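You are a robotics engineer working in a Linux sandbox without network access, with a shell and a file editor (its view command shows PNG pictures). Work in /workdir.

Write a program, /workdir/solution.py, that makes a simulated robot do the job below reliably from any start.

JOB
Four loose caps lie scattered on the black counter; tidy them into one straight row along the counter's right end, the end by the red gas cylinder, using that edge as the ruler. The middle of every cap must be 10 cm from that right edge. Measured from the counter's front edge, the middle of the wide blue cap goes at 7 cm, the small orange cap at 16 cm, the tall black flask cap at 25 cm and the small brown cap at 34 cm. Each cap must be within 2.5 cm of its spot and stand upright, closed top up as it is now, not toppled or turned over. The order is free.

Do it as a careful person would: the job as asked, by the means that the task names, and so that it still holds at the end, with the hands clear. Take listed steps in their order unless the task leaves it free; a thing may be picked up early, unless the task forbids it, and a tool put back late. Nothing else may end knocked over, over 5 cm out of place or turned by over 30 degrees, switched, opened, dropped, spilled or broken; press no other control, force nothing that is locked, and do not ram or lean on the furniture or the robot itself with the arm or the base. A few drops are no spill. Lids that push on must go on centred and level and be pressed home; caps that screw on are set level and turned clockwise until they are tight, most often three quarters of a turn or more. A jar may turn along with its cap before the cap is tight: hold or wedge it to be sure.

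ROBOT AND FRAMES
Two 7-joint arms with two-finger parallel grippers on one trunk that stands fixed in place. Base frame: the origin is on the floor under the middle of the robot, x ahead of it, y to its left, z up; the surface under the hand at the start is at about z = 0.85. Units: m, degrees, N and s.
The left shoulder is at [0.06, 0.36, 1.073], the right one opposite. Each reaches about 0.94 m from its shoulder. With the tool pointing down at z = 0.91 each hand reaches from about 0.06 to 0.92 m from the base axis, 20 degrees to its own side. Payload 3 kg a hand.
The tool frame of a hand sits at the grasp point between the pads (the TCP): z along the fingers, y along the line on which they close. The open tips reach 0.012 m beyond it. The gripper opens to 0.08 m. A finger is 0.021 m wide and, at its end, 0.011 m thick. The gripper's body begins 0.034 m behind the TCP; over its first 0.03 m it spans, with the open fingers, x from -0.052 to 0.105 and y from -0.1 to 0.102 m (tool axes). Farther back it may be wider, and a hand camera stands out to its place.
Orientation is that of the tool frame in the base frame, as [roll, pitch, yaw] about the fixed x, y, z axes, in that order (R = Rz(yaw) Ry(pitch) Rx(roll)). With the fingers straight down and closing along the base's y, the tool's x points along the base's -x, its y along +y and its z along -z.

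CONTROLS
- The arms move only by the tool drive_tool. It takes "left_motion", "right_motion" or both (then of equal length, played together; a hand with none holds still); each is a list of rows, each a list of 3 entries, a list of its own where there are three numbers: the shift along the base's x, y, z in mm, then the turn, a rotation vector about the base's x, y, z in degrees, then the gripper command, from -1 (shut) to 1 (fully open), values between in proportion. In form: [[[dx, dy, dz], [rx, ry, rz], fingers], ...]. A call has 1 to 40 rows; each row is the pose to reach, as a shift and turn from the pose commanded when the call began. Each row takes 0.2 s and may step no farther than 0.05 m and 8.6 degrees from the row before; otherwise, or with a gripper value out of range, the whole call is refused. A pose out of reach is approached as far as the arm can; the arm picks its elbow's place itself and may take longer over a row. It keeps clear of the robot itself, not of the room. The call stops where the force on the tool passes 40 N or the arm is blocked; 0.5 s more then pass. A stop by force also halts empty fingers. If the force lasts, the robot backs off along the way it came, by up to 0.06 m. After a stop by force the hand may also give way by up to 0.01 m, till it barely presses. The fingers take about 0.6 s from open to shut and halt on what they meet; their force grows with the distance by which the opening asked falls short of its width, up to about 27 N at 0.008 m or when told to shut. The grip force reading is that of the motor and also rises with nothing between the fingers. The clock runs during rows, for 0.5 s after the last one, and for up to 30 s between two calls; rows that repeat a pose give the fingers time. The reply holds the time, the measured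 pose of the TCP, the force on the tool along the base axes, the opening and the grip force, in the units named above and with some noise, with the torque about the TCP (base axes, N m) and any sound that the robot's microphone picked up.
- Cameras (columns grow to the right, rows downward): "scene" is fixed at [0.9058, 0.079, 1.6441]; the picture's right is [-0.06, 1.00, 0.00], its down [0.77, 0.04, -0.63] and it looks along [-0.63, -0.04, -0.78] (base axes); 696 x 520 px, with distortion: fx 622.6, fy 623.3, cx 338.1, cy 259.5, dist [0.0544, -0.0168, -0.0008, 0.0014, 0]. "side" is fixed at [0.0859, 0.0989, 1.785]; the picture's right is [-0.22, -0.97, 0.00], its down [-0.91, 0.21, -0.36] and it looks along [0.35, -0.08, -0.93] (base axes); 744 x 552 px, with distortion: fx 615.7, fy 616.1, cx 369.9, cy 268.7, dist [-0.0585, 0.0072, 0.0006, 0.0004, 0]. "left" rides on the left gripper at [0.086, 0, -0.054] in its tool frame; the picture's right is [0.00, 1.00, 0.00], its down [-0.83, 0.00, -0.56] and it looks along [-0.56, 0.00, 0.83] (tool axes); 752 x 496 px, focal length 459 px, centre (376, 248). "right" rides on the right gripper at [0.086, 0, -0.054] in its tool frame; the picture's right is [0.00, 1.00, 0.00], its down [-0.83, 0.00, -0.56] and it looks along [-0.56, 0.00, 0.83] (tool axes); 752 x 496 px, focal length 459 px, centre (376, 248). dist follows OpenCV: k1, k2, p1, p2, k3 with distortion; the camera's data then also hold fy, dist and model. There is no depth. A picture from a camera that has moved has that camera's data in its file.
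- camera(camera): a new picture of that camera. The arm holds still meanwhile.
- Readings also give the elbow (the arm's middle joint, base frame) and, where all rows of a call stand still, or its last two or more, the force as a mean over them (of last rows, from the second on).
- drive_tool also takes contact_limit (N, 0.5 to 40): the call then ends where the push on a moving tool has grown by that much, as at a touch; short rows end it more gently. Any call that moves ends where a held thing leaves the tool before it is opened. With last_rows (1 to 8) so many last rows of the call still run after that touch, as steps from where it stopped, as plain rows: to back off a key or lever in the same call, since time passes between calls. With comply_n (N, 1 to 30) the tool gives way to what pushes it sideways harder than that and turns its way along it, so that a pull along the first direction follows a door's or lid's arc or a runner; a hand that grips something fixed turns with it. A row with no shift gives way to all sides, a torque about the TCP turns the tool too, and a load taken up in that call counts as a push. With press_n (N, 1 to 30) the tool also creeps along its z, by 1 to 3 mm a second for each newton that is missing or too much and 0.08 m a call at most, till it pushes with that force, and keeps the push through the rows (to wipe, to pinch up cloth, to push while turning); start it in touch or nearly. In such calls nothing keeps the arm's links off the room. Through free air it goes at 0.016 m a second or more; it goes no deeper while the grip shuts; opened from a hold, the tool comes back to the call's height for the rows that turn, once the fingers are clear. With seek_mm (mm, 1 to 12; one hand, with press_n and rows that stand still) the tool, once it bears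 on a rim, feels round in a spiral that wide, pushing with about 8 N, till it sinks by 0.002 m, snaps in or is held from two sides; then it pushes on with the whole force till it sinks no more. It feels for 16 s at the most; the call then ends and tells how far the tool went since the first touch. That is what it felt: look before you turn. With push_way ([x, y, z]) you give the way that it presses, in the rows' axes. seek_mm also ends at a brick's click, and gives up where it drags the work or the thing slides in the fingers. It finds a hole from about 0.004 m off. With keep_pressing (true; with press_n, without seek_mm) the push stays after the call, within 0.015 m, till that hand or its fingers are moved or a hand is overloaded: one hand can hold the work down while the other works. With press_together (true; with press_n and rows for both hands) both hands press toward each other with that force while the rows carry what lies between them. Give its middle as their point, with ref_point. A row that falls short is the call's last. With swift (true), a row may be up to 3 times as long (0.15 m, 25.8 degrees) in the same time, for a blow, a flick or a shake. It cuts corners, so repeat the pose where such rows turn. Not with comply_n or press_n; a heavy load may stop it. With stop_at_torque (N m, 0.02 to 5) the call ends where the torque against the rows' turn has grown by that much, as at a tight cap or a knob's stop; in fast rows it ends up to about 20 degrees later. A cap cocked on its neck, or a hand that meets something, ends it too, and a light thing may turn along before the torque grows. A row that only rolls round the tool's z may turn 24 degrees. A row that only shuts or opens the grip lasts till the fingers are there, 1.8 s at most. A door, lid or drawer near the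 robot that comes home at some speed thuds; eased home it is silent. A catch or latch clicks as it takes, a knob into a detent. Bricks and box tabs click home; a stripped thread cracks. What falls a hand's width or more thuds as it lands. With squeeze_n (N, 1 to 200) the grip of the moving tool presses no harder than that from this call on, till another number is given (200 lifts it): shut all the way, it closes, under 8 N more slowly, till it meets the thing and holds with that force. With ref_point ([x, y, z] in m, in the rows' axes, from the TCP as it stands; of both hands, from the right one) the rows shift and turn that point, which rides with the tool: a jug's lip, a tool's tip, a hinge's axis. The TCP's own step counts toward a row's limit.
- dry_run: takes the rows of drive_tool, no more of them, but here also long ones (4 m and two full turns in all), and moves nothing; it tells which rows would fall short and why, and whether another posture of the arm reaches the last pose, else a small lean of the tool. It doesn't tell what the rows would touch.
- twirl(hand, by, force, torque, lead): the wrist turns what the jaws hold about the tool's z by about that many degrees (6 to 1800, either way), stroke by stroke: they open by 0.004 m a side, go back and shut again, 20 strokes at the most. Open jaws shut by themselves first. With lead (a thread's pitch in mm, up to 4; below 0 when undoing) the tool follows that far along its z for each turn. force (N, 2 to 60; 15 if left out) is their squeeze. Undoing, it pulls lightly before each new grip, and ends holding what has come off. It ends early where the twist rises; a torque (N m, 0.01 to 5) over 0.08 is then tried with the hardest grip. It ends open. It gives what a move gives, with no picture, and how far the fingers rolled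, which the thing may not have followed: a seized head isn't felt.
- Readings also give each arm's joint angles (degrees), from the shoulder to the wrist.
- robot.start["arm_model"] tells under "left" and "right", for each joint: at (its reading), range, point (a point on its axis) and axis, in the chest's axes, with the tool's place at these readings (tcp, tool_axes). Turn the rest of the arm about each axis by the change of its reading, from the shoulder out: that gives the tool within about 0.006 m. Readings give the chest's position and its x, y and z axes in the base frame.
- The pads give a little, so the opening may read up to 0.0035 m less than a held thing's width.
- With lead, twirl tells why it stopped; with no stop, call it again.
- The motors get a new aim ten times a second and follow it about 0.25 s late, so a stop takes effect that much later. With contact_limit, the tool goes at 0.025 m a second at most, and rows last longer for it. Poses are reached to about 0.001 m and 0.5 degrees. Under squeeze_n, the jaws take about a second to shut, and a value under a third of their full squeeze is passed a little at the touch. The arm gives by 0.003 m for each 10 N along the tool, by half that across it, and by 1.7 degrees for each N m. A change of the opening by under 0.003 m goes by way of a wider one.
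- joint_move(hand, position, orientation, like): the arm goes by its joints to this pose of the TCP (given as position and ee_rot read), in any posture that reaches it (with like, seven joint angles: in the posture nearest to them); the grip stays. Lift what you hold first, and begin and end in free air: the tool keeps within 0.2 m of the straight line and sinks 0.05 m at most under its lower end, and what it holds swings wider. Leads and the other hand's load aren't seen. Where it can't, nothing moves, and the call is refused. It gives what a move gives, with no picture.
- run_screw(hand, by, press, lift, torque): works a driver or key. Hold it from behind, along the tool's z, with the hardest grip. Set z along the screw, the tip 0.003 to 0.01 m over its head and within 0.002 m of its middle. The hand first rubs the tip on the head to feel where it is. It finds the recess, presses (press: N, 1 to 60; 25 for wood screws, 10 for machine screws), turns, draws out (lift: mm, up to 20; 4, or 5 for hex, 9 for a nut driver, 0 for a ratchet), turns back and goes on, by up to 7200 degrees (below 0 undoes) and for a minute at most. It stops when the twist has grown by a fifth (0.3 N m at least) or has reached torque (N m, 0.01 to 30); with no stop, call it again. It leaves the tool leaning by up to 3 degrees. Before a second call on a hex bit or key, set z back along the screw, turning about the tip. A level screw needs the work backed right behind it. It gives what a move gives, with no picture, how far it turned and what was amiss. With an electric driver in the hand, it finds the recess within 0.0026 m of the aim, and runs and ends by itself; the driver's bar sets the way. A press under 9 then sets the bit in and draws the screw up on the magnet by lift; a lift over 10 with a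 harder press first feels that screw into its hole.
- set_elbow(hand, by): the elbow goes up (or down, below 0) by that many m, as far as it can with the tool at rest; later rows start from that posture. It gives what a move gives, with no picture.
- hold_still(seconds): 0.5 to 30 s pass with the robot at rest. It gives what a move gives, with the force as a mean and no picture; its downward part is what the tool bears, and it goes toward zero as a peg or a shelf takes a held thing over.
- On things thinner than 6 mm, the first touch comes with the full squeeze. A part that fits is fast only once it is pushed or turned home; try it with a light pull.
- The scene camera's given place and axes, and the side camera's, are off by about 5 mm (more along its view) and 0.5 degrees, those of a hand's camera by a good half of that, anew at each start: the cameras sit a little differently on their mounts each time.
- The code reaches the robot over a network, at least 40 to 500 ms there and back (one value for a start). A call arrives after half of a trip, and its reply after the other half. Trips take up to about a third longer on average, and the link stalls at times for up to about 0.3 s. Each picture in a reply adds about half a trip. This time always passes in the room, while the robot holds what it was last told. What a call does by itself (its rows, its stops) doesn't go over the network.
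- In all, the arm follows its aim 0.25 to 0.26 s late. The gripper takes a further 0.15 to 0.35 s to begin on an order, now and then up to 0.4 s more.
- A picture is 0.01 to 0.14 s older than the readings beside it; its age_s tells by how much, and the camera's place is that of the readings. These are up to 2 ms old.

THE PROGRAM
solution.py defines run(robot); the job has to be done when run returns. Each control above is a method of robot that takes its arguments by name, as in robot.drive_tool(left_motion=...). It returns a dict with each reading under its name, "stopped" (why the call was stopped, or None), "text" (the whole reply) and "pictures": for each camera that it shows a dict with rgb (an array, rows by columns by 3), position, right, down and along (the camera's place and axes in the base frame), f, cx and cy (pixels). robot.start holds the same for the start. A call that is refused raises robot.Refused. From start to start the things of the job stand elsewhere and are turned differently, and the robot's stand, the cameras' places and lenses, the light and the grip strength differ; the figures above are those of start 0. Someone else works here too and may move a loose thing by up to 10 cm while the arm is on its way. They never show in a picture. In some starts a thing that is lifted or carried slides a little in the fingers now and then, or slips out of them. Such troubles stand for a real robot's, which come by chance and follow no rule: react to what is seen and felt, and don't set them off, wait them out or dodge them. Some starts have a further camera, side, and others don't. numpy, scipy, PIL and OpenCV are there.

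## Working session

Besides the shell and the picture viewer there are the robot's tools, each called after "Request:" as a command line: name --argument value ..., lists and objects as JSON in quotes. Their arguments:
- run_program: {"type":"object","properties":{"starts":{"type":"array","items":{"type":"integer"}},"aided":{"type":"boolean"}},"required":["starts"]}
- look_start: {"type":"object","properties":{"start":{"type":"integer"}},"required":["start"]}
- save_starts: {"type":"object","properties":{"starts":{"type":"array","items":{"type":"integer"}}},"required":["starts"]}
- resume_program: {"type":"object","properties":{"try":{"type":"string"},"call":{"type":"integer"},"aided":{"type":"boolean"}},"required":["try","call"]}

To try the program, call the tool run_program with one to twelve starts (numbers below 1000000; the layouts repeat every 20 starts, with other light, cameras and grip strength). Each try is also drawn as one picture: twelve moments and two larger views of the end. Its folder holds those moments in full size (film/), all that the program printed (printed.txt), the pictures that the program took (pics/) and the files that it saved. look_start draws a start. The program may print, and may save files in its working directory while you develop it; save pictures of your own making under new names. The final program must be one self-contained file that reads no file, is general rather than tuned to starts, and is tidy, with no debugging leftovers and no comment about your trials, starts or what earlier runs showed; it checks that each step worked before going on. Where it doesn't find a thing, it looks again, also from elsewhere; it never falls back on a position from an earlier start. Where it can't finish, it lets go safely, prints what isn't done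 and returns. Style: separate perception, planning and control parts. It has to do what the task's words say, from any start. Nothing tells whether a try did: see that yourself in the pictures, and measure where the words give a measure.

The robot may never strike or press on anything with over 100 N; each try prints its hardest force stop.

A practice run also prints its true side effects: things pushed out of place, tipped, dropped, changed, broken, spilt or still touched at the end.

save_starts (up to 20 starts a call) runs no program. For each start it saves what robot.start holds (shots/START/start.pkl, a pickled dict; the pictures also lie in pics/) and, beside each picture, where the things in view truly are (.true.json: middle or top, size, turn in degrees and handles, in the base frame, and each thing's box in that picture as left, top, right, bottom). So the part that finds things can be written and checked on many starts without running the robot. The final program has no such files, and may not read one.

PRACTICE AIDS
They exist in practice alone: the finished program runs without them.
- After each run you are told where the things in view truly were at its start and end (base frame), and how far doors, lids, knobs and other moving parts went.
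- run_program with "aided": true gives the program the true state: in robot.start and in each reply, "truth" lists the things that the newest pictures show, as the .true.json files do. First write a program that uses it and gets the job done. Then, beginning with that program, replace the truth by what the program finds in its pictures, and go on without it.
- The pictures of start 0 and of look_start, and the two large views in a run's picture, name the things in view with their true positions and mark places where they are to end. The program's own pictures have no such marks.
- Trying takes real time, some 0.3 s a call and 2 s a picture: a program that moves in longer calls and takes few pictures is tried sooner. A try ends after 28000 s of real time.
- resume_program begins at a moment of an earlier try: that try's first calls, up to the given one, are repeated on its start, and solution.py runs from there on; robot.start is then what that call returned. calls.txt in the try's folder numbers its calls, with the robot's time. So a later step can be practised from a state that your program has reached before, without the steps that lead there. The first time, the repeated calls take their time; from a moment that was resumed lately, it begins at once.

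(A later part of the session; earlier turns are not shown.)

```bash
cd /workdir && cat dev/main.py
```

```text
"""Tidy four loose caps into a row along the right end of the counter.

The right hand's camera finds the counter's corner, the stove, its hose and the caps.
A planner picks the order, the hand's attitude and a low, clear path for each cap.
Every step is checked by touch, grip width or a new picture, and redone if need be.
"""
import functools
import itertools
from dataclasses import dataclass, field

import cv2
import numpy as np
from scipy.optimize import least_squares
from scipy.spatial.transform import Rotation


# ======================================================================================
# The job, the things and the robot (m and degrees)
# ======================================================================================

@dataclass(frozen=True)
class Cap:
    name: str
    from_front: float   # its place in the row
    grip_height: float  # of the TCP over the counter
    profile: tuple      # (height, radius) from the open rim up to the closed top

    @property
    def radius(self):
        return self.profile[0][1]

    @property
    def height(self):
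        return self.profile[-1][0]


SMALL_PROFILE = ((0, 0.0196), (0.016, 0.0192), (0.018, 0.0175))
BLUE = Cap("blue", 0.07, 0.018, ((0, 0.0327), (0.024, 0.032), (0.026, 0.031)))
ORANGE = Cap("orange", 0.16, 0.0155, SMALL_PROFILE)
BLACK = Cap("black", 0.25, 0.047,
            ((0, 0.0372), (0.025, 0.0355), (0.061, 0.0335), (0.0645, 0.0317), (0.066, 0.026)))
BROWN = Cap("brown", 0.34, 0.0155, SMALL_PROFILE)
CAPS = (BLUE, ORANGE, BLACK, BROWN)
FROM_RIGHT = 0.10
ALLOWED_ERROR = 0.025
ACCEPTED_ERROR = 0.010

COUNTER_Z = 0.85
COUNTER_NOSE = 0.003  # the rounded front edge reaches this far beyond where it shows
STOVE_HEIGHT = 0.083
STOVE_SIZE = np.array([0.33, 0.57])
STOVE_BURNERS = (0.155, 0.425)  # from its right side; the knobs lie in front of them

SHOULDER = np.array([0.06, -0.36, 1.073])
WRIST_LENGTH = 0.21
WRIST_REACH = 0.775
WRIST_TURN = (-110, 195)  # the hand's yaw relative to its bearing from the shoulder
MAX_OPENING = 0.08
CAMERA_AT = np.array([0.086, 0.0, -0.054])
CAMERA_AXES = np.array([[0, 1, 0], [-0.8273, 0, -0.5617], [-0.5617, 0, 0.8273]])
LEFT_HAND_REST = np.array([0.28, 0.62, 1.25])
TRAVEL_Z = COUNTER_Z + 0.16


class Failure(Exception):
    """The job can't be taken any further."""


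# ======================================================================================
# Geometry
# ======================================================================================

def direction(degrees):
    angle = np.radians(degrees)
    return np.stack([np.cos(angle), np.sin(angle)], -1)


def circle(count):
    return direction(np.linspace(0, 360, count, endpoint=False))


def quarter_turn(vectors):
    return vectors[..., ::-1] * [-1, 1]


def at_height(xy, z):
    return np.concatenate([xy, np.broadcast_to(z, xy.shape[:-1])[..., None]], -1)


def distance(a, b):
    return np.linalg.norm(np.subtract(a, b), axis=-1)


def mesh(first, second):
    return np.stack(np.meshgrid(first, second, indexing="ij"), -1)


@dataclass
class Frame:
    """A front right corner; local coordinates run (to the back, to the left)."""
    origin: np.ndarray
    yaw: float

    @property
    def axes(self):
        return direction([self.yaw, self.yaw + 90])

    def to_base(self, local):
        return self.origin + np.asarray(local) @ self.axes

    def to_local(self, xy):
        return (xy - self.origin) @ self.axes.T


def pose(xy, z, yaw, tilt=0.0):
    """A hand pose. At yaw 0 the camera is on the robot's side; a positive tilt raises it."""
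    return np.array([xy[0], xy[1], z, yaw, tilt], float)


def attitude(poses):
    """Tool rotation matrices of one or more poses."""
    poses = np.asarray(poses)
    turn = Rotation.from_euler("ZY", poses[..., 3:], degrees=True).as_matrix()
    return turn * [-1, 1, -1]


# ======================================================================================
# Perception
# ======================================================================================

PLAN_CELL = 0.002
PLAN_GRID = mesh(np.arange(0.1, 1.0, PLAN_CELL), np.arange(-0.55, 0.75, PLAN_CELL))


def sample(image, px):
    """Bilinear look-up of pixels (..., 2); zero outside the image."""
    flat = px.reshape(-1, 2).astype(np.float32)
    padded = np.pad(flat, ((0, -len(flat) % 512), (0, 0))).reshape(-1, 512, 2)
    values = cv2.remap(image, padded, None, cv2.INTER_LINEAR).reshape(-1, *image.shape[2:])
    return values[:len(flat)].reshape(px.shape[:-1] + image.shape[2:])


def edge_field(tone, faint):
    """Per pixel (cos 2a, sin 2a, 1) of the gradient's angle a, fading out for faint edges."""
    gx = cv2.Sobel(tone, cv2.CV_32F, 1, 0, scale=1 / 8)
    gy = cv2.Sobel(tone, cv2.CV_32F, 0, 1, scale=1 / 8)
    xx, yy, xy = (gx * gx).mean(2), (gy * gy).mean(2), (gx * gy).mean(2)
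    power = xx + yy + faint ** 2
    return np.dstack([(xx - yy) / power, 2 * xy / power, np.ones_like(xx)])


class View:
    """A picture of the hand camera, taken with the fingers open."""

    def __init__(self, picture, mount):
        self.rgb = cv2.GaussianBlur(picture["rgb"].astype(np.float32), (0, 0), 0.8)
        self.focal = picture["f"]
        self.centre = np.array([picture["cx"], picture["cy"]]) - 0.5
        self.given_position = np.array(picture["position"])
        self.given_axes = np.array([picture[key] for key in ("right", "down", "along")])
        self.set_mount(mount)
        self.valid = self._outside_fingers()
        self._edges = {}

    def set_mount(self, mount):
        """Correct the given camera pose by a shift and a turn in the camera's own axes."""
        self.position = self.given_position + mount[:3] @ self.given_axes
        self.axes = Rotation.from_rotvec(mount[3:]).as_matrix() @ self.given_axes

    def project(self, points):
        local = (points - self.position) @ self.axes.T
        return self.centre + self.focal * local[..., :2] / np.maximum(local[..., 2:], 1e-3)

    def sees(self, points):
        return sample(self.valid, self.project(points)) > 0.99

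    def edge_support(self, px, normals, blur=1.0):
        """How well edges with these normals run through these pixels, and which are in view."""
        if blur not in self._edges:
            tone = cv2.GaussianBlur(np.log(self.rgb + 15), (0, 0), blur)
            self._edges[blur] = edge_field(tone, 0.009 / blur) * self.valid[..., None]
        cos2, sin2, seen = np.moveaxis(sample(self._edges[blur], px), -1, 0)
        nx, ny = normals[..., 0], normals[..., 1]
        return (cos2 * (nx * nx - ny * ny) + sin2 * 2 * nx * ny) / (nx * nx + ny * ny + 1e-12), seen

    def counter_grey(self, counter):
        """The counter's typical colour, as a reference for brightness and colour cast."""
        places = counter.to_base(mesh(np.arange(0.02, 0.6, 0.01), np.arange(0.02, 0.7, 0.01)))
        points = at_height(places, COUNTER_Z)
        colours = sample(self.rgb, self.project(points))[self.sees(points)]
        return np.median(colours if len(colours) else self.rgb.reshape(-1, 3), 0) + 1

    def _outside_fingers(self):
        valid = np.zeros(self.rgb.shape[:2], np.float32)
        valid[2:-2, 2:-2] = 1
        section = ((-0.005, 0.013), (0.017, 0.013), (0.032, -0.03), (-0.005, -0.03))
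        for side in (-1, 1):
            corners = [(x, side * (MAX_OPENING / 2 + y), z) for x in (-0.012, 0.012) for y, z in section]
            local = (corners - CAMERA_AT) @ CAMERA_AXES.T
            px = self.centre + self.focal * local[:, :2] / local[:, 2:]
            cv2.fillConvexPoly(valid, cv2.convexHull(px.astype(np.int32)), 0)
        return valid


# --- counter, stove and hose ----------------------------------------------------------

def find_corner(views, z, faint, length, allowed=None):
    """The right-angled corner at height z whose two edges show best in all views together."""
    edges = 0
    for view in views:
        px = view.project(at_height(PLAN_GRID, z))
        tone = cv2.GaussianBlur(sample(np.log(view.rgb + 15), px), (0, 0), 0.8)
        seen = cv2.erode(sample(view.valid, px), np.ones((7, 7))) > 0.99
        edges = edges + edge_field(tone, faint) * seen[..., None]
    cells = int(length / PLAN_CELL)
    middle = PLAN_GRID.mean((0, 1))

    def mean_along(support, seen, size):
        total, count = (cv2.boxFilter(np.float32(a), -1, size, anchor=(0, 0), borderType=cv2.BORDER_CONSTANT)
                        for a in (support, seen))
        return np.maximum(total, 0) / np.maximum(count, 1.5)

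    def best_at(yaw):
        places = Frame(middle, yaw).to_base(PLAN_GRID - middle)
        turned = sample(edges, ((places - PLAN_GRID[0, 0]) / PLAN_CELL)[..., ::-1])
        sideways = turned[..., :2] @ direction(-2 * yaw)
        score = np.sqrt(mean_along(sideways, turned[..., 2], (1, cells))
                        * mean_along(-sideways, turned[..., 2], (cells, 1)))
        if allowed is not None:
            score = score * allowed(places)
        index = np.unravel_index(np.argmax(score), score.shape)
        return score[index], Frame(places[index], yaw)

    _, rough = max(map(best_at, np.arange(-25, 25.1, 1.0)), key=lambda found: found[0])
    score, corner = max(map(best_at, rough.yaw + np.arange(-0.75, 0.8, 0.25)), key=lambda found: found[0])
    return corner if score > 0.5 else None


def find_counter(views):
    corner = find_corner(views, COUNTER_Z, 0.04, 0.4)
    return corner and Frame(corner.to_base([-COUNTER_NOSE, 0]), corner.yaw)


def find_stove(views, counter):
    return find_corner(views, COUNTER_Z + STOVE_HEIGHT, 0.015, 0.3,
                       lambda places: (counter.to_local(places) > 0.04).all(-1))


def find_hose(views, counter, stove, places):
    """Points (x, y, top) over the counter that look orange from every side and are no cap."""
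    spots = counter.to_base(mesh(np.arange(0.01, 0.6, 0.005), np.arange(0.01, 0.6, 0.005))).reshape(-1, 2)
    spots = spots[(stove.to_local(spots) < 0).any(-1)]
    for xy in places.values():
        spots = spots[distance(spots, xy) > 0.05]
    greys = [view.counter_grey(counter) for view in views]
    tops = {}
    for z in COUNTER_Z + np.arange(0.005, 0.065, 0.005):
        points = at_height(spots, z)
        seen, orange = 0, 0
        for view, grey in zip(views, greys):
            red, green, blue = (sample(view.rgb, view.project(points)) / grey).T
            in_view = view.sees(points)
            seen += in_view
            orange += in_view & (red > 1.1) & (red > 2.6 * blue) & (green > 1.3 * blue)
        for xy in spots[(orange >= 2) & (orange >= 0.75 * seen)]:
            tops[tuple(np.round(xy / 0.02))] = z
    return [(0.02 * i, 0.02 * j, z) for (i, j), z in tops.items()]


# --- caps -----------------------------------------------------------------------------

@dataclass
class Sighting:
    view: View
    xy: np.ndarray
    match: float  # 1 for a clean edge all round the outline, about 0 for clutter


def outline(view, profile, xy, count=90):
    """Pixels and outward normals along the silhouette of a round body standing at xy."""
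    rings = np.vstack([at_height(xy + radius * circle(72), COUNTER_Z + z) for z, radius in profile])
    hull = cv2.convexHull(view.project(rings).astype(np.float32))[:, 0]
    hull = np.vstack([hull, hull[:1]])
    arc = np.r_[0, np.cumsum(distance(hull[1:], hull[:-1]))]
    steps = np.linspace(0, arc[-1], count, endpoint=False)
    px = np.stack([np.interp(steps, arc, coordinate) for coordinate in hull.T], 1)
    normals = quarter_turn(np.roll(px, 1, 0) - np.roll(px, -1, 0))
    return px, normals / np.linalg.norm(normals, axis=1, keepdims=True)


def likely_places(view, profile, counter, count=8):
    """The places on the counter where the picture best fits the silhouette."""
    grid = counter.to_base(mesh(np.arange(0, 0.6, 0.003), np.arange(0, 0.75, 0.003)))
    in_view = view.sees(at_height(grid, COUNTER_Z + profile[-1][0] / 2))
    if not in_view.any():
        return []
    places, normals, rings = grid[in_view], circle(28), np.array(profile)
    above = view.position[2] - COUNTER_Z
    extent = ((places - view.position[:2]) @ normals.T)[..., None] + rings[:, 1]
    outermost = rings[np.argmax(extent / (above - rings[:, 0]), -1)]
    points = at_height(places[:, None] + outermost[..., 1:] * normals, COUNTER_Z + outermost[..., 0])
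    px = view.project(points)
    along = view.project(points + 1e-3 * at_height(quarter_turn(normals), 0.0)) - px
    score = np.zeros(in_view.shape, np.float32)
    score[in_view] = view.edge_support(px, quarter_turn(along), 1.0 if above > 0.3 else 1.8)[0].mean(1)
    peaks = (score == cv2.dilate(score, np.ones((7, 7)))) & (score > 0.25)
    return grid[peaks][np.argsort(-score[peaks])[:count]]


def model_edges(view, cap, xy):
    """The silhouette and, where the top meets the side sharply, the near part of that rim."""
    px, normals = outline(view, cap.profile, xy)
    if cap is BLACK:
        return px, normals
    rim, rim_normals = outline(view, [np.mean(cap.profile[-2:], 0)], xy, 72)
    inner = np.einsum("ijk,jk->ij", px[None] - rim[:, None], normals).min(1) > 3
    return np.vstack([px, rim[inner]]), np.vstack([normals, rim_normals[inner]])


def fit_cap(view, cap, xy):
    """Slide the cap's model onto the picture's edges; None if too little of it is in view."""
    for reach in (0.004, 0.0015):
        px, normals = model_edges(view, cap, xy)
        middle = at_height(xy, COUNTER_Z + 0.7 * cap.height)
        px_per_m = (view.project(middle + 1e-3 * np.eye(3)[:2]) - view.project(middle)) * 1e3
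        span = int(reach * np.linalg.norm(px_per_m, axis=1).sum()) + 4
        probes = px[:, None] + np.arange(-4 * span, 4 * span + 1)[:, None] / 4 * normals[:, None]
        step, along = 0.5 * normals[:, None], quarter_turn(normals)[:, None]
        change = sum(sample(view.rgb, probes + slide * along + step) - sample(view.rgb, probes + slide * along - step)
                     for slide in (-1.5, 0, 1.5))
        if cap is not BLACK:  # colour edges tell a cap from its shadow better than brightness
            change -= 0.7 * change.mean(-1, keepdims=True)
        strength = np.linalg.norm(change, axis=-1) * sample(view.valid, probes)
        strength = (strength / (strength.max(1, keepdims=True) + 6)) ** 2
        shifts = mesh(*[np.linspace(-reach, reach, 33)] * 2).reshape(-1, 2)
        index = np.rint(4 * (shifts @ px_per_m @ normals.T + span)).astype(int)
        xy = xy + shifts[np.argmax(strength[np.arange(len(px)), index].sum(1))]
    support, seen = view.edge_support(*outline(view, cap.profile, xy))
    return Sighting(view, xy, support.sum() / seen.sum()) if seen.mean() > 0.75 else None


def cap_by_colour(sighting, profile, grey):
    """The cap that has the colour found within this outline, if any."""
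    view = sighting.view
    rim, _ = outline(view, profile, sighting.xy, 24)
    px = rim.mean(0) + (rim - rim.mean(0)) * np.array([0.3, 0.55, 0.72, 0.87])[:, None, None]
< truncated lines 348-629 >
...tacles = scene.places[cap], scene.obstacles_for(cap)
    if room_around(cap, end, obstacles) < 0.006:
        return []
    ways = routes(scene, cap, start, end, obstacles)
    moves = []
    for grip_cost, take, put in grip_pairs(cap, start, end, obstacles, count):
        best = Move(cap, None, 0, np.inf)
        for way_cost, bend in ways:
            if grip_cost + way_cost >= best.cost:
                break
            share = distance(start, bend) / (distance(start, bend) + distance(bend, end) + 1e-9)
            poses = np.array([take, np.r_[bend, (take + share * (put - take))[2:]], put])
            lift = lift_needed(cap, poses, obstacles)
            cost = grip_cost + way_cost + 150 * (lift - carry_lift(cap))
            if cost < best.cost:
                best = Move(cap, poses, lift, cost)
        moves.append(best)
    return sorted(moves, key=lambda move: move.cost)


def spare_places(scene, cap, count=3):
    """Roomy places, off the row and near the cap, at which to set it aside."""
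    places = scene.counter.to_base(mesh(np.arange(0.06, 0.4, 0.02), np.arange(0.06, 0.55, 0.02))).reshape(-1, 2)
    row = [Obstacle(Frame(scene.goal(other), 0), 0, radius=other.radius) for other in CAPS if other is not cap]
    room = room_around(cap, places, scene.obstacles_for(cap) + row)
    away = distance(places, scene.places[cap])
    merit = np.where((room > 0.012) & (away > 0.04), np.minimum(room, 0.06) - 0.08 * away, -np.inf)
    chosen = []
    while len(chosen) < count and np.isfinite(merit).any():
        chosen.append(places[np.argmax(merit)])
        merit[distance(places, chosen[-1]) < 0.08] = -np.inf
    return chosen


def ranked_orders(scene):
    """(cost of finishing the row, cap to begin with) for each misplaced cap, best first."""
    stuck_cost = 30  # for each cap that no straight sequence of moves gets home

    def after(done):
        return functools.reduce(lambda state, cap: state.with_cap_at(cap, scene.goal(cap)), done, scene)

    @functools.cache
    def ranking(done):
        state = after(done)
        options = []
        for cap in state.misplaced():
            moves = moves_to(state, cap, scene.goal(cap))
            if moves:
                rest = ranking(done | {cap})
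                left = len(state.misplaced()) - 1
                options.append((moves[0].cost + (rest[0][0] if rest else stuck_cost * left), cap))
        return sorted(options, key=lambda option: option[0])

    return ranking(frozenset()) or [(stuck_cost * len(scene.misplaced()), None)]


def next_steps(scene):
    """Steps (cap, place) to take now, best first. A cap goes aside only if that clearly helps."""
    steps = [(cost, cap, scene.goal(cap)) for cost, cap in ranked_orders(scene) if cap]
    if not steps or steps[0][0] > 4 * len(scene.misplaced()) + 5:
        for cap in CAPS:
            for place in spare_places(scene, cap):
                moves = moves_to(scene, cap, place)
                if moves:
                    rest = ranked_orders(scene.with_cap_at(cap, place))[0][0]
                    steps.append((3 + moves[0].cost + rest, cap, place))
    return [(cap, place) for _, cap, place in sorted(steps, key=lambda step: step[0])]


def viewpoints(area):
    """Hand poses that show the area behind and left of this corner from different sides."""
    stands = ((0.13, 0.25, 0.37, 0, 15), (0.22, 0.17, 0.35, 90, 10), (0.27, 0.22, 0.35, 180, 10),
              (0.07, 0.05, 0.37, 0, 18), (0.08, 0.42, 0.32, 30, 12), (0.26, 0.12, 0.30, 0, 22),
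              (0.12, 0.40, 0.30, 100, 10), (0.10, 0.10, 0.28, -60, 15))
    return [within_reach(pose(area.to_base([back, left]), COUNTER_Z + up, area.yaw + yaw, tilt))
            for back, left, up, yaw, tilt in stands]


# ======================================================================================
# Control
# ======================================================================================

class Arm:
    """The right arm. It keeps the commanded pose, since rows are given relative to that."""

    def __init__(self, robot):
        self.robot = robot
        self.reading = robot.start
        self.opening = MAX_OPENING
        self.pose = np.zeros(5)
        self._adopt_measured_pose()

    @property
    def position(self):
        return np.array(self.reading["right_position"])

    @property
    def width(self):
        return self.reading["right_grip_width"]

    def park_left_arm(self):
        shift = (LEFT_HAND_REST - self.reading["left_position"]) * 1000
        shares = self._eased(np.linalg.norm(shift) / 45)
        rows = [[(share * shift).tolist(), [0, 0, 0], 1] for share in shares]
        self.reading = self.robot.drive_tool(left_motion=rows)
        if distance(self.reading["left_position"], LEFT_HAND_REST) > 0.08:
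            raise Failure("the left arm didn't get out of the way")

    def can_follow(self, poses):
        path = interpolate([self.pose, *poses], 0.3, 60)[1:]
        return "fall short" not in self.robot.dry_run(right_motion=self._rows(path))["text"]

    def move(self, target, speed=0.2):
        """Go straight to the pose, starting and ending softly. False if stopped or short of it."""
        steps = max(distance(target[:3], self.pose[:3]) / (0.2 * speed), distance(target[3:], self.pose[3:]) / 7.5)
        path = self.pose + self._eased(steps)[:, None] * (target - self.pose)
        path = np.vstack([path, target])
        for part in np.array_split(path, np.ceil(len(path) / 22)):
            if not self._drive(part):
                return False
        if distance(self.position, target[:3]) > 0.01:
            self._adopt_measured_pose()
            return False
        return True

    def move_to_height(self, z, speed=0.1):
        return self.move(np.r_[self.pose[:2], z, self.pose[3:]], speed)

    def lower_to(self, z, force, slow_for=0.01):
        """Sink to z, slowest at the end, unless something is touched. True if nothing was."""
        top, slow_from = self.pose[2], min(self.pose[2], z + slow_for)
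        heights = np.r_[np.linspace(top, slow_from, int((top - slow_from) / 0.005) + 2)[1:],
                        np.linspace(slow_from, z, int((slow_from - z) / 0.0015) + 2)[1:]]
        path = np.array([np.r_[self.pose[:2], height, self.pose[3:]] for height in heights])
        return all(self._drive(part, contact_limit=force) for part in np.array_split(path, np.ceil(len(path) / 40)))

    def settle_at(self, target):
        """Take out what is left of the sideways error after a move."""
        self.wait()
        error = target[:2] - self.position[:2]
        if 0.0008 < np.linalg.norm(error) < 0.006:
            self._drive([np.r_[self.pose[:2] + error, self.pose[2:]]] * 2)

    def set_opening(self, opening):
        self.opening = opening
        self._drive([self.pose])

    def wait(self, seconds=0.5):
        self.reading = self.robot.hold_still(seconds=seconds)

    def picture(self):
        self.wait()
        return self.robot.camera(camera="right")["pictures"]["right"]

    @staticmethod
    def _eased(steps):
        count = int(steps * 1.35) + 2
        share = np.arange(1, count + 1) / count
        return share - 0.35 * np.sin(2 * np.pi * share) / (2 * np.pi)

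    def _rows(self, path):
        fingers = 2 * self.opening / MAX_OPENING - 1
        path = np.asarray(path)
        turns = Rotation.from_matrix(attitude(path) @ self._commanded_attitude.T).as_rotvec(degrees=True)
        shifts = (path[:, :3] - self.pose[:3]) * 1000
        return [[shift.tolist(), turn.tolist(), fingers] for shift, turn in zip(shifts, turns)]

    def _drive(self, path, **options):
        self.reading = self.robot.drive_tool(right_motion=self._rows(path), **options)
        if self.reading["stopped"]:
            self._adopt_measured_pose()
            return False
        self.pose = np.array(path[-1])
        self._commanded_attitude = attitude(self.pose)
        return True

    def _adopt_measured_pose(self):
        tool = Rotation.from_euler("xyz", self.reading["right_ee_rot"], degrees=True).as_matrix()
        yaw, tilt, _ = Rotation.from_matrix(tool * [-1, 1, -1]).as_euler("ZYX", degrees=True)
        middle = bearing(self.position) + np.mean(WRIST_TURN)
        self.pose = pose(self.position, self.position[2], middle + (yaw - middle + 180) % 360 - 180, tilt)
        self._commanded_attitude = tool


class Job:
    MAX_ROUNDS = 24

    def __init__(self, robot):
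        self.arm = Arm(robot)
        self.mount = np.zeros(6)
        self.scene = None
        self.holding = None

    def do(self):
        self.arm.park_left_arm()
        self.survey()
        for _ in range(self.MAX_ROUNDS):
            if not self.scene.misplaced():
                return
            self.transfer(*self.choose_step())
            self.locate_caps()
        raise Failure("too many attempts")

    # --- looking ---

    def travel(self, target):
        """Go to a pose above the things, rising clear of them first."""
        arm = self.arm
        if arm.pose[2] < TRAVEL_Z - 0.002 and not arm.move_to_height(TRAVEL_Z):
            return False
        arm.opening = MAX_OPENING
        return arm.move(target)

    def look_from(self, target):
        self.travel(target)
        return View(self.arm.picture(), self.mount)

    def survey(self):
        """Find the counter, calibrate the camera on the caps, then map what is in the way."""
        in_front = Frame(np.array([0.3, -0.2]), 0.0)
        views, counter, stove = [], None, None
        for target in viewpoints(in_front):
            views.append(self.look_from(target))
            if len(views) >= 5:
                counter = find_counter(views)
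                stove = counter and find_stove(views, counter)
                if stove:
                    break
        else:
            raise Failure("the counter's corner or the stove wasn't found")
        seen = [sight_caps(view, counter) for view in views]
        groups = {cap: agreeing([s for sightings in seen for s in sightings[cap]]) for cap in CAPS}
        self.mount = calibrate_mount(groups)
        for view in views:
            view.set_mount(self.mount)
        counter = find_counter(views) or counter
        stove = find_stove(views, counter) or stove
        self.scene = Scene(counter, stove_obstacles(stove),
                           {cap: merged_place(group) for cap, group in groups.items() if group})
        self.locate_caps()
        self.scene.fixtures += hose_obstacles(find_hose(views, counter, stove, self.scene.places))

    def locate_caps(self):
        """Look from one side after another till all four caps are seen standing."""
        expected, self.scene.places = self.scene.places, {}
        sightings = {cap: [] for cap in CAPS}
        for target in viewpoints(self.scene.counter):
            for cap, found in sight_caps(self.look_from(target), self.scene.counter).items():
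                sightings[cap] += found
                group = agreeing(sightings[cap], expected.get(cap))
                if group:
                    self.scene.places[cap] = merged_place(group)
            if len(self.scene.places) == len(CAPS):
                return
        raise Failure("not every cap was seen standing on the counter")

    def look_closely(self, cap, yaw):
        """Measure the cap from just above. False if it or another one isn't where it was."""
        places = self.scene.places
        view = self.look_from(within_reach(pose(places[cap], TRAVEL_Z, yaw)))
        seen = {other: agreeing(found, places[other])
                for other, found in sight_caps(view, self.scene.counter).items()}
        seen = {other: merged_place(group) for other, group in seen.items() if group}
        unmoved = cap in seen and all(distance(xy, places[other]) < 0.008 for other, xy in seen.items())
        if cap in seen:
            places[cap] = seen[cap]
        return unmoved

    # --- moving a cap ---

    def choose_step(self):
        for cap, place in next_steps(self.scene):
            move = self.reachable_move(cap, place)
            if move:
                return move, place
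        raise Failure("the hand can't get at the remaining caps")

    def reachable_move(self, cap, place):
        for move in moves_to(self.scene, cap, place, count=6):
            above = np.r_[move.poses[0, :2], TRAVEL_Z, move.poses[0, 3:]]
            if self.arm.can_follow([above, *move.poses]):
                return move
        return None

    def transfer(self, move, place):
        """One attempt to bring a cap to its place; it ends with the hand empty."""
        cap = move.cap
        if not self.look_closely(cap, move.poses[0, 3]):
            print(f"the {cap.name} cap or its neighbours aren't where they were; looking again")
            return
        move.poses[0, :2] = self.scene.places[cap]
        if not self.take(cap, move.poses[0]):
            print(f"the {cap.name} cap wasn't gripped")
        elif not self.carry(move):
            print(f"the {cap.name} cap didn't get to its place")
        else:
            self.scene.places[cap] = place
        self.let_go()

    def take(self, cap, grip):
        arm = self.arm
        tallest = COUNTER_Z + max(other.height for other in CAPS)
        arm.opening = opening_for(cap)
        if not (arm.move(np.r_[grip[:2], TRAVEL_Z, grip[3:]], 0.1) and arm.move_to_height(tallest + 0.035)):
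            return False
        arm.settle_at(grip)
        if not arm.lower_to(grip[2], force=6, slow_for=0.005) and arm.pose[2] > grip[2] + 0.004:
            return False
        self.holding = cap, opening_for(cap), grip[2]
        arm.set_opening(0)
        return self.still_holding()

    def still_holding(self):
        cap, _, _ = self.holding
        return -0.005 < self.arm.width - 2 * cap.radius < 0.003

    def carry(self, move):
        up = np.array([0, 0, move.lift, 0, 0])
        return all(self.arm.move(target + up, 0.08) and self.still_holding() for target in move.poses)

    def let_go(self):
        """Set down gently whatever is held, open, and rise straight up."""
        arm = self.arm
        if self.holding:
            _, opening, z = self.holding
            for _ in range(2):  # a touch well above the counter is tried once more
                if arm.width < 0.02 or arm.pose[2] < z + 0.002 or arm.lower_to(z - 0.0015, force=4, slow_for=0.014):
                    break
            arm.set_opening(opening)
            self.holding = None
        if arm.pose[2] < TRAVEL_Z:
            arm.move_to_height(TRAVEL_Z)

    def report(self):
        for cap in self.scene.misplaced(ALLOWED_ERROR) if self.scene else CAPS:
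            print(f"not done: the {cap.name} cap isn't known to stand at its place")


def run(robot):
    job = Job(robot)
    try:
        job.do()
        print("done: all four caps stand in the row")
    except (Failure, robot.Refused) as problem:
        print(f"stopped: {problem}")
        job.let_go()
        job.report()
```

```bash
cd /workdir && cat dev/wrap.py dev/data.py dev/tplan.py dev/mont.py; ls dev runs
```

```text
# ---- development logging ----
import time as _time
_run = run
class _Proxy:
    def __init__(s, robot):
        s._r = robot; s.start = robot.start; s.Refused = robot.Refused; s.f = open('trace.txt', 'w'); s.job = None
    def log(s, *a): print(*a, file=s.f, flush=True)
    def __getattr__(s, name):
        def call(**k):
            r = getattr(s._r, name)(**k)
            if 'right_position' in r:
                m = k.get('right_motion')
                s.log(name, len(m) if m else '', {a: b for a, b in k.items() if 'motion' not in a}, r['time_s'], r['right_position'], r['right_ee_rot'], 'w', r['right_grip_width'], 'F', r['right_force'], 'j', r['right_joint angles'], (r['stopped'] or '')[:90])
            else: s.log(name, r['text'][:200])
            if name == 'camera' and 'truth' in r:
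                s.log('  truth', [(t['centre'], t['size'][2], t['tilt']) for t in r['truth'] if t['name'] in ('lid', 'flask cup')])
            return r
        return call
def run(robot):
    p = _Proxy(robot); np.set_printoptions(precision=4, suppress=True, linewidth=250)
    def hook(cls, name, show):
        f = getattr(cls, '_orig_' + name, None) or getattr(cls, name); setattr(cls, '_orig_' + name, f)
        def g(self, *a, **k):
            t = _time.process_time(); r = f(self, *a, **k); p.log('#', name, '%.1fs' % (_time.process_time() - t), show(self, a, r)); return r
        setattr(cls, name, g)
    pl = lambda j: {c.name: xy for c, xy in j.scene.places.items()}
    hook(Job, 'survey', lambda j, a, r: (j.mount * 1e3, j.scene.counter, j.scene.fixtures[0].frame, len(j.scene.fixtures)))
    hook(Job, 'locate_caps', lambda j, a, r: pl(j))
    hook(Job, 'look_closely', lambda j, a, r: (a[0].name, r, j.scene.places.get(a[0])))
    hook(Job, 'choose_step', lambda j, a, r: (r[0].cap.name, r[0].poses.round(3).tolist(), r[0].lift, r[0].cost) if r else r)
    hook(Arm, 'move', lambda j, a, r: (r, a[0], 'err mm', ((j.position - a[0][:3]) * 1e3).round(1)))
    hook(Arm, 'settle_at', lambda j, a, r: ((j.position - a[0][:3])[:2] * 1e3).round(1))
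    if 'PREPARE' in globals(): PREPARE(p)
    _run(p)
import pickle,numpy as np
def load(i,run='005'): return pickle.load(open(f'/workdir/runs/{run}_start{i}/log.pkl','rb'))
def truths(L):
    """per picture: name -> xy of standing caps (tracked by continuity)"""
    first=[t for e in L[:4] for t in e['truth']]
    O=np.array([t for t in first if t['name']=='right counter end'][0]['top'][:2])-[.2,.13]
    cur={'brown':O+[.2,.19],'blue':O+[.09,.21],'black':O+[.07,.33],'orange':O+[.08,.44]}
    out=[]
    for e in L:
        seen={}
        for t in e['truth']:
            if t['name']=='flask cup': n='black'
            elif t['name']=='lid':
                xy=np.array(t['centre'][:2])
                if max(t['size'])>.05: n='blue'
                else:
                    d={k:np.linalg.norm(cur[k]-xy) for k in('brown','orange')}
                    n=min(d,key=d.get)
                    if d[n]>.002 and e['tag'].split()[-1] in d: n=e['tag'].split()[-1]
            else: continue
            cur[n]=np.array(t['centre'][:2])
            if t['foot_top_z'][0]<.8515: seen[n]=cur[n]
        out.append(seen)
    return O,out
import sys,time; sys.path.insert(0,'dev')
from main import *
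import main
np.set_printoptions(precision=3,suppress=True,linewidth=200)
def scene(o=(.3,-.2)):
    c=Frame(np.array(o),0.); st=Frame(c.to_base([.187,.28]),-2.)
    return Scene(c,stove_obstacles(st)+hose_obstacles([(*c.to_base([.46,v]),.89) for v in np.arange(0,.28,.02)]),{BROWN:c.to_base([.2,.19]),BLUE:c.to_base([.09,.21]),BLACK:c.to_base([.07,.33]),ORANGE:c.to_base([.08,.44])})
def play(s,verbose=True):
    n=0;out=[]
    while s.misplaced() and n<9:
        t=time.time(); st=next_steps(s)
        if not st: return None
        cap,pl=st[0]; m=moves_to(s,cap,pl,6)[0]; n+=1
        g=clearance(hand_at(m.poses[[0,-1]],opening_for(cap)),s.obstacles_for(cap))
        out.append((cap.name,m.lift,g.min(),m.poses[0,4]))
        if verbose: print(cap.name,s.counter.to_local(m.poses[:,:2]).tolist().__repr__()[:0],s.counter.to_local(m.poses[:,:2]).ravel(),m.poses[:,3],m.poses[0,4],'lift %.3f cost %.1f'%(m.lift,m.cost),g,'%.1fs'%(time.time()-t))
        s=s.with_cap_at(cap,pl)
    return out if not s.misplaced() else None
if __name__=='__main__':
    for o in((.25,-.15),(.35,-.25)): play(scene(o)); print()
import sys,cv2,numpy as np
def montage(ims,out,cols=3,scale=1.0,gamma=1.0):
    h=max(i.shape[0] for i in ims); w=max(i.shape[1] for i in ims)
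    ims=[cv2.copyMakeBorder(i,0,h-i.shape[0],0,w-i.shape[1],0) for i in ims]
    ims+= [np.zeros_like(ims[0])]*((-len(ims))%cols)
    m=np.vstack([np.hstack(ims[i:i+cols]) for i in range(0,len(ims),cols)])
    if gamma!=1: m=(255*(m/255.)**gamma).astype(np.uint8)
    if scale!=1: m=cv2.resize(m,None,fx=scale,fy=scale,interpolation=cv2.INTER_AREA)
    cv2.imwrite(out,m)
if __name__=='__main__':
    montage([cv2.imread(f) for f in sys.argv[5:]],sys.argv[1],int(sys.argv[2]),float(sys.argv[3]),float(sys.argv[4]))
dev:
cands.pkl
data.py
hand.py
main.py
mont.py
mounts.pkl
per.py
probe_base.py
t1.py
t2.py
t3.py
t4.py
t5.py
t6.py
t7.py
t8.py
tplan.py
wrap.py

runs:
002_start0
003_start0
004_start0
005_start0
005_start1
005_start10
005_start11
005_start2
005_start3
005_start4
005_start5
005_start6
005_start7
005_start8
005_start9
```

```bash
cd /workdir && sed -n 342,632p dev/main.py
```

```text
def cap_by_colour(sighting, profile, grey):
    """The cap that has the colour found within this outline, if any."""
    view = sighting.view
    rim, _ = outline(view, profile, sighting.xy, 24)
    px = rim.mean(0) + (rim - rim.mean(0)) * np.array([0.3, 0.55, 0.72, 0.87])[:, None, None]
    red, green, blue = (sample(view.rgb, px)[sample(view.valid, px) > 0.5] / grey).T
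    warmth = np.log((red + 0.1) / (blue + 0.1))
    if np.median(warmth) < -0.4:
        return BLUE
    if np.percentile(warmth, 85) > 0.7 and np.percentile(green - blue, 75) > 0.7:
        return ORANGE
    if np.percentile(warmth, 85) > 0.26:
        return BROWN
    return BLACK if abs(np.median(warmth)) < 0.2 else None


def sight_caps(view, counter):
    """Everything in one picture that has the shape and colour of a cap, by cap."""
    grey = view.counter_grey(counter)
    sightings = {cap: [] for cap in CAPS}
    for shape in (BLUE, BLACK, BROWN):
        for xy in likely_places(view, shape.profile, counter):
            sighting = fit_cap(view, shape, xy)
            if sighting and sighting.match > 0.5:
                cap = cap_by_colour(sighting, shape.profile, grey)
                if cap and cap.profile == shape.profile:
                    sightings[cap].append(sighting)
    return sightings


def agreeing(sightings, expected=None):
    """The best supported group of one cap's sightings; empty if none is convincing.

    A faint sighting counts only if another view, or the expected place, agrees with it.
    """
    best, best_evidence = [], 0.26
    for seed in sightings:
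        near = sorted((s for s in sightings if distance(s.xy, seed.xy) < 0.015), key=lambda s: s.match)
        group = list({id(s.view): s for s in near}.values())
        evidence = sum(s.match - 0.42 for s in group)
        if expected is not None and distance(seed.xy, expected) < 0.008:
            evidence += 0.15
        if evidence > best_evidence:
            best, best_evidence = group, evidence
    return best


def merged_place(group):
    weights = [s.match ** 4 / (s.view.position[2] - COUNTER_Z) ** 2 for s in group]
    return np.average([s.xy for s in group], 0, weights)


def calibrate_mount(groups):
    """The camera's offset on its mount that makes the views agree about where the caps are."""
    groups = {cap: group for cap, group in groups.items() if len(group) > 1}
    marks = [(k, s.view, COUNTER_Z + 0.7 * cap.height, s) for k, (cap, group) in enumerate(groups.items())
             for s in group]
    pixels = [view.project(at_height(s.xy, z)) for _, view, z, s in marks]

    def residuals(x):
        mount, places = x[:6], x[6:].reshape(-1, 2)
        errors = [mount[:3] / 0.003, mount[3:] / np.radians(0.3)]
        for (k, view, z, _), px in zip(marks, pixels):
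            view.set_mount(mount)
            errors.append((view.project(at_height(places[k], z)) - px) / 0.5)
        return np.concatenate(errors)

    start = np.concatenate([np.zeros(6)] + [merged_place(group) for group in groups.values()])
    return least_squares(residuals, start, loss="soft_l1", x_scale=1e-3).x[:6]


# ======================================================================================
# Planning
# ======================================================================================

TILTS = (0, -12, -25, 16, 32)
LEAST_CLEARANCE = 0.003
EASY_CLEARANCE = 0.025
CARRY_MARGIN = 0.012


@dataclass
class Obstacle:
    """An upright block or cylinder that stands on the counter."""
    frame: Frame
    top: float
    half_size: tuple = (0, 0)
    radius: float = 0.0

    def gap(self, xy):
        beyond = np.maximum(np.abs(self.frame.to_local(xy)) - self.half_size, 0)
        return np.hypot(beyond[..., 0], beyond[..., 1]) - self.radius


@dataclass
class Move:
    """One cap taken from the first pose to the last, by way of the others and raised by lift."""
    cap: Cap
    poses: np.ndarray
    lift: float
    cost: float


@dataclass
class Scene:
    counter: Frame
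    fixtures: list
    places: dict = field(default_factory=dict)

    def goal(self, cap):
        return self.counter.to_base([cap.from_front, FROM_RIGHT])

    def misplaced(self, tolerance=ACCEPTED_ERROR):
        return [cap for cap in CAPS
                if cap not in self.places or distance(self.places[cap], self.goal(cap)) > tolerance]

    def with_cap_at(self, cap, xy):
        return Scene(self.counter, self.fixtures, {**self.places, cap: xy})

    def obstacles_for(self, cap):
        return self.fixtures + [Obstacle(Frame(xy, 0), COUNTER_Z + other.height, radius=other.radius)
                                for other, xy in self.places.items() if other is not cap]


def stove_obstacles(stove):
    def part(local, height, **shape):
        return Obstacle(Frame(stove.to_base(local), stove.yaw), COUNTER_Z + height, **shape)

    parts = [part(STOVE_SIZE / 2, STOVE_HEIGHT + 0.002, half_size=STOVE_SIZE / 2 + 0.003)]
    for across in STOVE_BURNERS:
        parts.append(part([0.173, across], 0.125, radius=0.1))
        parts.append(part([-0.012, across + 0.012], 0.08, half_size=(0.014, 0.024)))
    return parts


def hose_obstacles(points):
    return [Obstacle(Frame(np.array([x, y]), 0), z + 0.003, radius=0.015) for x, y, z in points]


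def opening_for(cap):
    return min(MAX_OPENING, 2 * cap.radius + 0.018)


def grip_z(cap, tilt):
    """The TCP's height at which the cap is held and the finger tips stay off the counter."""
    tip_depth = np.dot(direction(abs(tilt)), [0.012, 0.0105])
    return COUNTER_Z + max(cap.grip_height, tip_depth + 0.003)


def carry_lift(cap):
    """Low enough for a cap that slips out to land as it stood, and clear of the finger tips."""
    return max(0.025, cap.height - cap.grip_height + 0.018)


@functools.cache
def hand_points(opening):
    """Points on the outside of the fingers, the gripper, its camera and the wrist (tool frame)."""
    def rectangle(x0, x1, y0, y1, z):
        grid = mesh(*(np.linspace(a, b, int(np.ceil(abs(b - a) / 0.011)) + 1) for a, b in ((x0, x1), (y0, y1))))
        return at_height(np.vstack([grid[0], grid[-1], grid[1:-1, 0], grid[1:-1, -1]]), z)

    parts = [rectangle(-0.022, 0.022, -0.102, 0.102, -0.034), rectangle(-0.032, 0.032, -0.104, 0.104, -0.085),
             rectangle(-0.053, -0.03, -0.021, 0.021, -0.044), rectangle(-0.053, -0.03, -0.021, 0.021, -0.085),
             rectangle(0.08, 0.095, -0.015, 0.015, -0.047), rectangle(0.069, 0.106, -0.015, 0.015, -0.064),
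             rectangle(0.03, 0.07, -0.005, 0.005, -0.075),
             at_height(0.09 * circle(20), -0.11), at_height(0.145 * circle(24), -0.2)]
    for side, (thickness, z) in itertools.product((-1, 1), ((0.012, 0.012), (0.015, -0.008), (0.028, -0.028))):
        parts.append(rectangle(-0.011, 0.011, side * opening / 2, side * (opening / 2 + thickness), z))
    return np.vstack(parts)


def hand_at(poses, opening):
    return poses[:, None, :3] + hand_points(opening) @ attitude(poses).transpose(0, 2, 1)


def nearby(obstacles, xy, reach):
    return [obstacle for obstacle in obstacles if obstacle.gap(xy).min() < reach]


def clearance(points, obstacles):
    """For each set of points (n, m, 3), its least distance from the obstacles."""
    least = np.full(len(points), np.inf)
    for obstacle in obstacles:
        aside = np.maximum(obstacle.gap(points[..., :2]), 0)
        least = np.minimum(least, np.hypot(aside, np.maximum(points[..., 2] - obstacle.top, 0)).min(1))
    return least


def room_around(cap, xy, obstacles):
    return np.min([obstacle.gap(xy) for obstacle in obstacles], 0) - cap.radius


def tightness(gap):
    return (np.maximum(EASY_CLEARANCE - gap, 0) / 0.01) ** 2


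def bearing(xy):
    return np.degrees(np.arctan2(xy[1] - SHOULDER[1], xy[0] - SHOULDER[0]))


def overreach(poses):
    """How much too far from the shoulder these poses would put the wrist."""
    wrist = poses[..., :3] - WRIST_LENGTH * attitude(poses)[..., 2]
    return distance(wrist, SHOULDER) - WRIST_REACH


def within_reach(target):
    """The pose, drawn toward the shoulder at the same height till the arm reaches it."""
    target = target.copy()
    while overreach(target) > 0:
        target[:2] -= 0.005 * direction(bearing(target))
    target[3] = np.clip(target[3], *(bearing(target) + np.array(WRIST_TURN)))
    return target


def interpolate(poses, step, turn):
    """Evenly spread poses along the corners given, at most step m and turn degrees apart."""
    path = [poses[0]]
    for a, b in zip(poses, poses[1:]):
        count = int(max(distance(a[:3], b[:3]) / step, distance(a[3:], b[3:]) / turn)) + 1
        path.extend(np.linspace(a, b, count + 1)[1:])


def grips_at(cap, xy, tilt, obstacles):
    """The poses in which the open hand fits round a cap at xy, and a cost for each."""
    low, high = bearing(xy) + np.array(WRIST_TURN)
    poses = np.array([pose(xy, grip_z(cap, tilt), yaw, tilt) for yaw in np.arange(np.ceil(low / 10) * 10, high, 10)])
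    gap = clearance(hand_at(poses, opening_for(cap)), nearby(obstacles, xy, 0.27 if tilt else 0.15))
    usable = (gap > LEAST_CLEARANCE) & (overreach(poses) < 0)
    cost = tightness(gap) + abs(tilt) / 50 + np.abs(poses[:, 3] - bearing(xy)) / 600
    return poses[usable], cost[usable]


def grip_pairs(cap, start, end, obstacles, count):
    """The best clearly different pairs of poses to take the cap and set it down level."""
    pairs = []
    for tilt in TILTS:
        takes, take_cost = grips_at(cap, start, tilt, obstacles)
        puts, put_cost = grips_at(cap, end, tilt, obstacles)
        cost = take_cost[:, None] + put_cost + np.abs(takes[:, None, 3] - puts[:, 3]) / 150
        while np.isfinite(cost).any():
            i, j = np.unravel_index(np.argmin(cost), cost.shape)
            pairs.append((cost[i, j], takes[i], puts[j]))
            cost[np.ix_(np.abs(takes[:, 3] - takes[i, 3]) < 45, np.abs(puts[:, 3] - puts[j, 3]) < 45)] = np.inf
    return sorted(pairs, key=lambda pair: pair[0])[:count]


def routes(scene, cap, start, end, obstacles, count=5):
    """Short ways (cost, bend) for the cap that keep it over bare counter."""
    bends = scene.counter.to_base(mesh(np.arange(0.06, 0.42, 0.025), np.arange(0.06, 0.55, 0.025))).reshape(-1, 2)
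    bends = np.vstack([(start + end) / 2, bends])
    share = np.linspace(0, 1, 16)[:, None, None]
    tracks = np.concatenate([start + share * (bends - start), bends + share * (end - bends)])
    room = room_around(cap, tracks, obstacles)
    passes_over = (room < np.minimum(0.004, min(room[0, 0], room[-1, 0]) - 0.001)).any(0)
    cost = 6 * (distance(bends, start) + distance(bends, end)) + tightness(room).mean(0) + 8 * passes_over
    chosen = []
    for index in np.argsort(cost):
        if all(distance(bends[index], bend) > 0.045 for _, bend in chosen):
            chosen.append((cost[index], bends[index]))
            if len(chosen) == count:
                break
    return chosen


def lift_needed(cap, poses, obstacles):
    """How high the cap must be raised for it and the hand to pass everything on this way."""
    path = interpolate(poses, 0.012, 7)
    rim = at_height(path[:, None, :2] + cap.radius * circle(16), COUNTER_Z)
    points = np.concatenate([hand_at(path, 2 * cap.radius), rim], 1)
    obstacles = nearby(obstacles, path[:, :2], 0.27 if poses[0, 4] else 0.15)
    margin = CARRY_MARGIN
    for end in (0, -1):  # the margin may be no wider than the room at either end
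        room = clearance(points[[end]], obstacles)[0]
        margin = np.minimum(margin, 0.7 * room + 0.2 * distance(path[:, :2], path[end, :2]))
    lift = carry_lift(cap)
    for obstacle in obstacles:
        close = np.maximum(obstacle.gap(points[..., :2]), 0) < margin[:, None]
        if close.any():
            lift = max(lift, obstacle.top + CARRY_MARGIN - points[close, 2].min())
    return lift


def moves_to(scene, cap, end, count=3):
    """Ways to bring the cap to end, best first; none if it or that place is hemmed in."""
    start, obstacles = scene.places[cap], scene.obstacles_for(cap)
    if room_around(cap, end, obstacles) < 0.006:
        return []
    ways = routes(scene, cap, start, end, obstacles)
    moves = []
```

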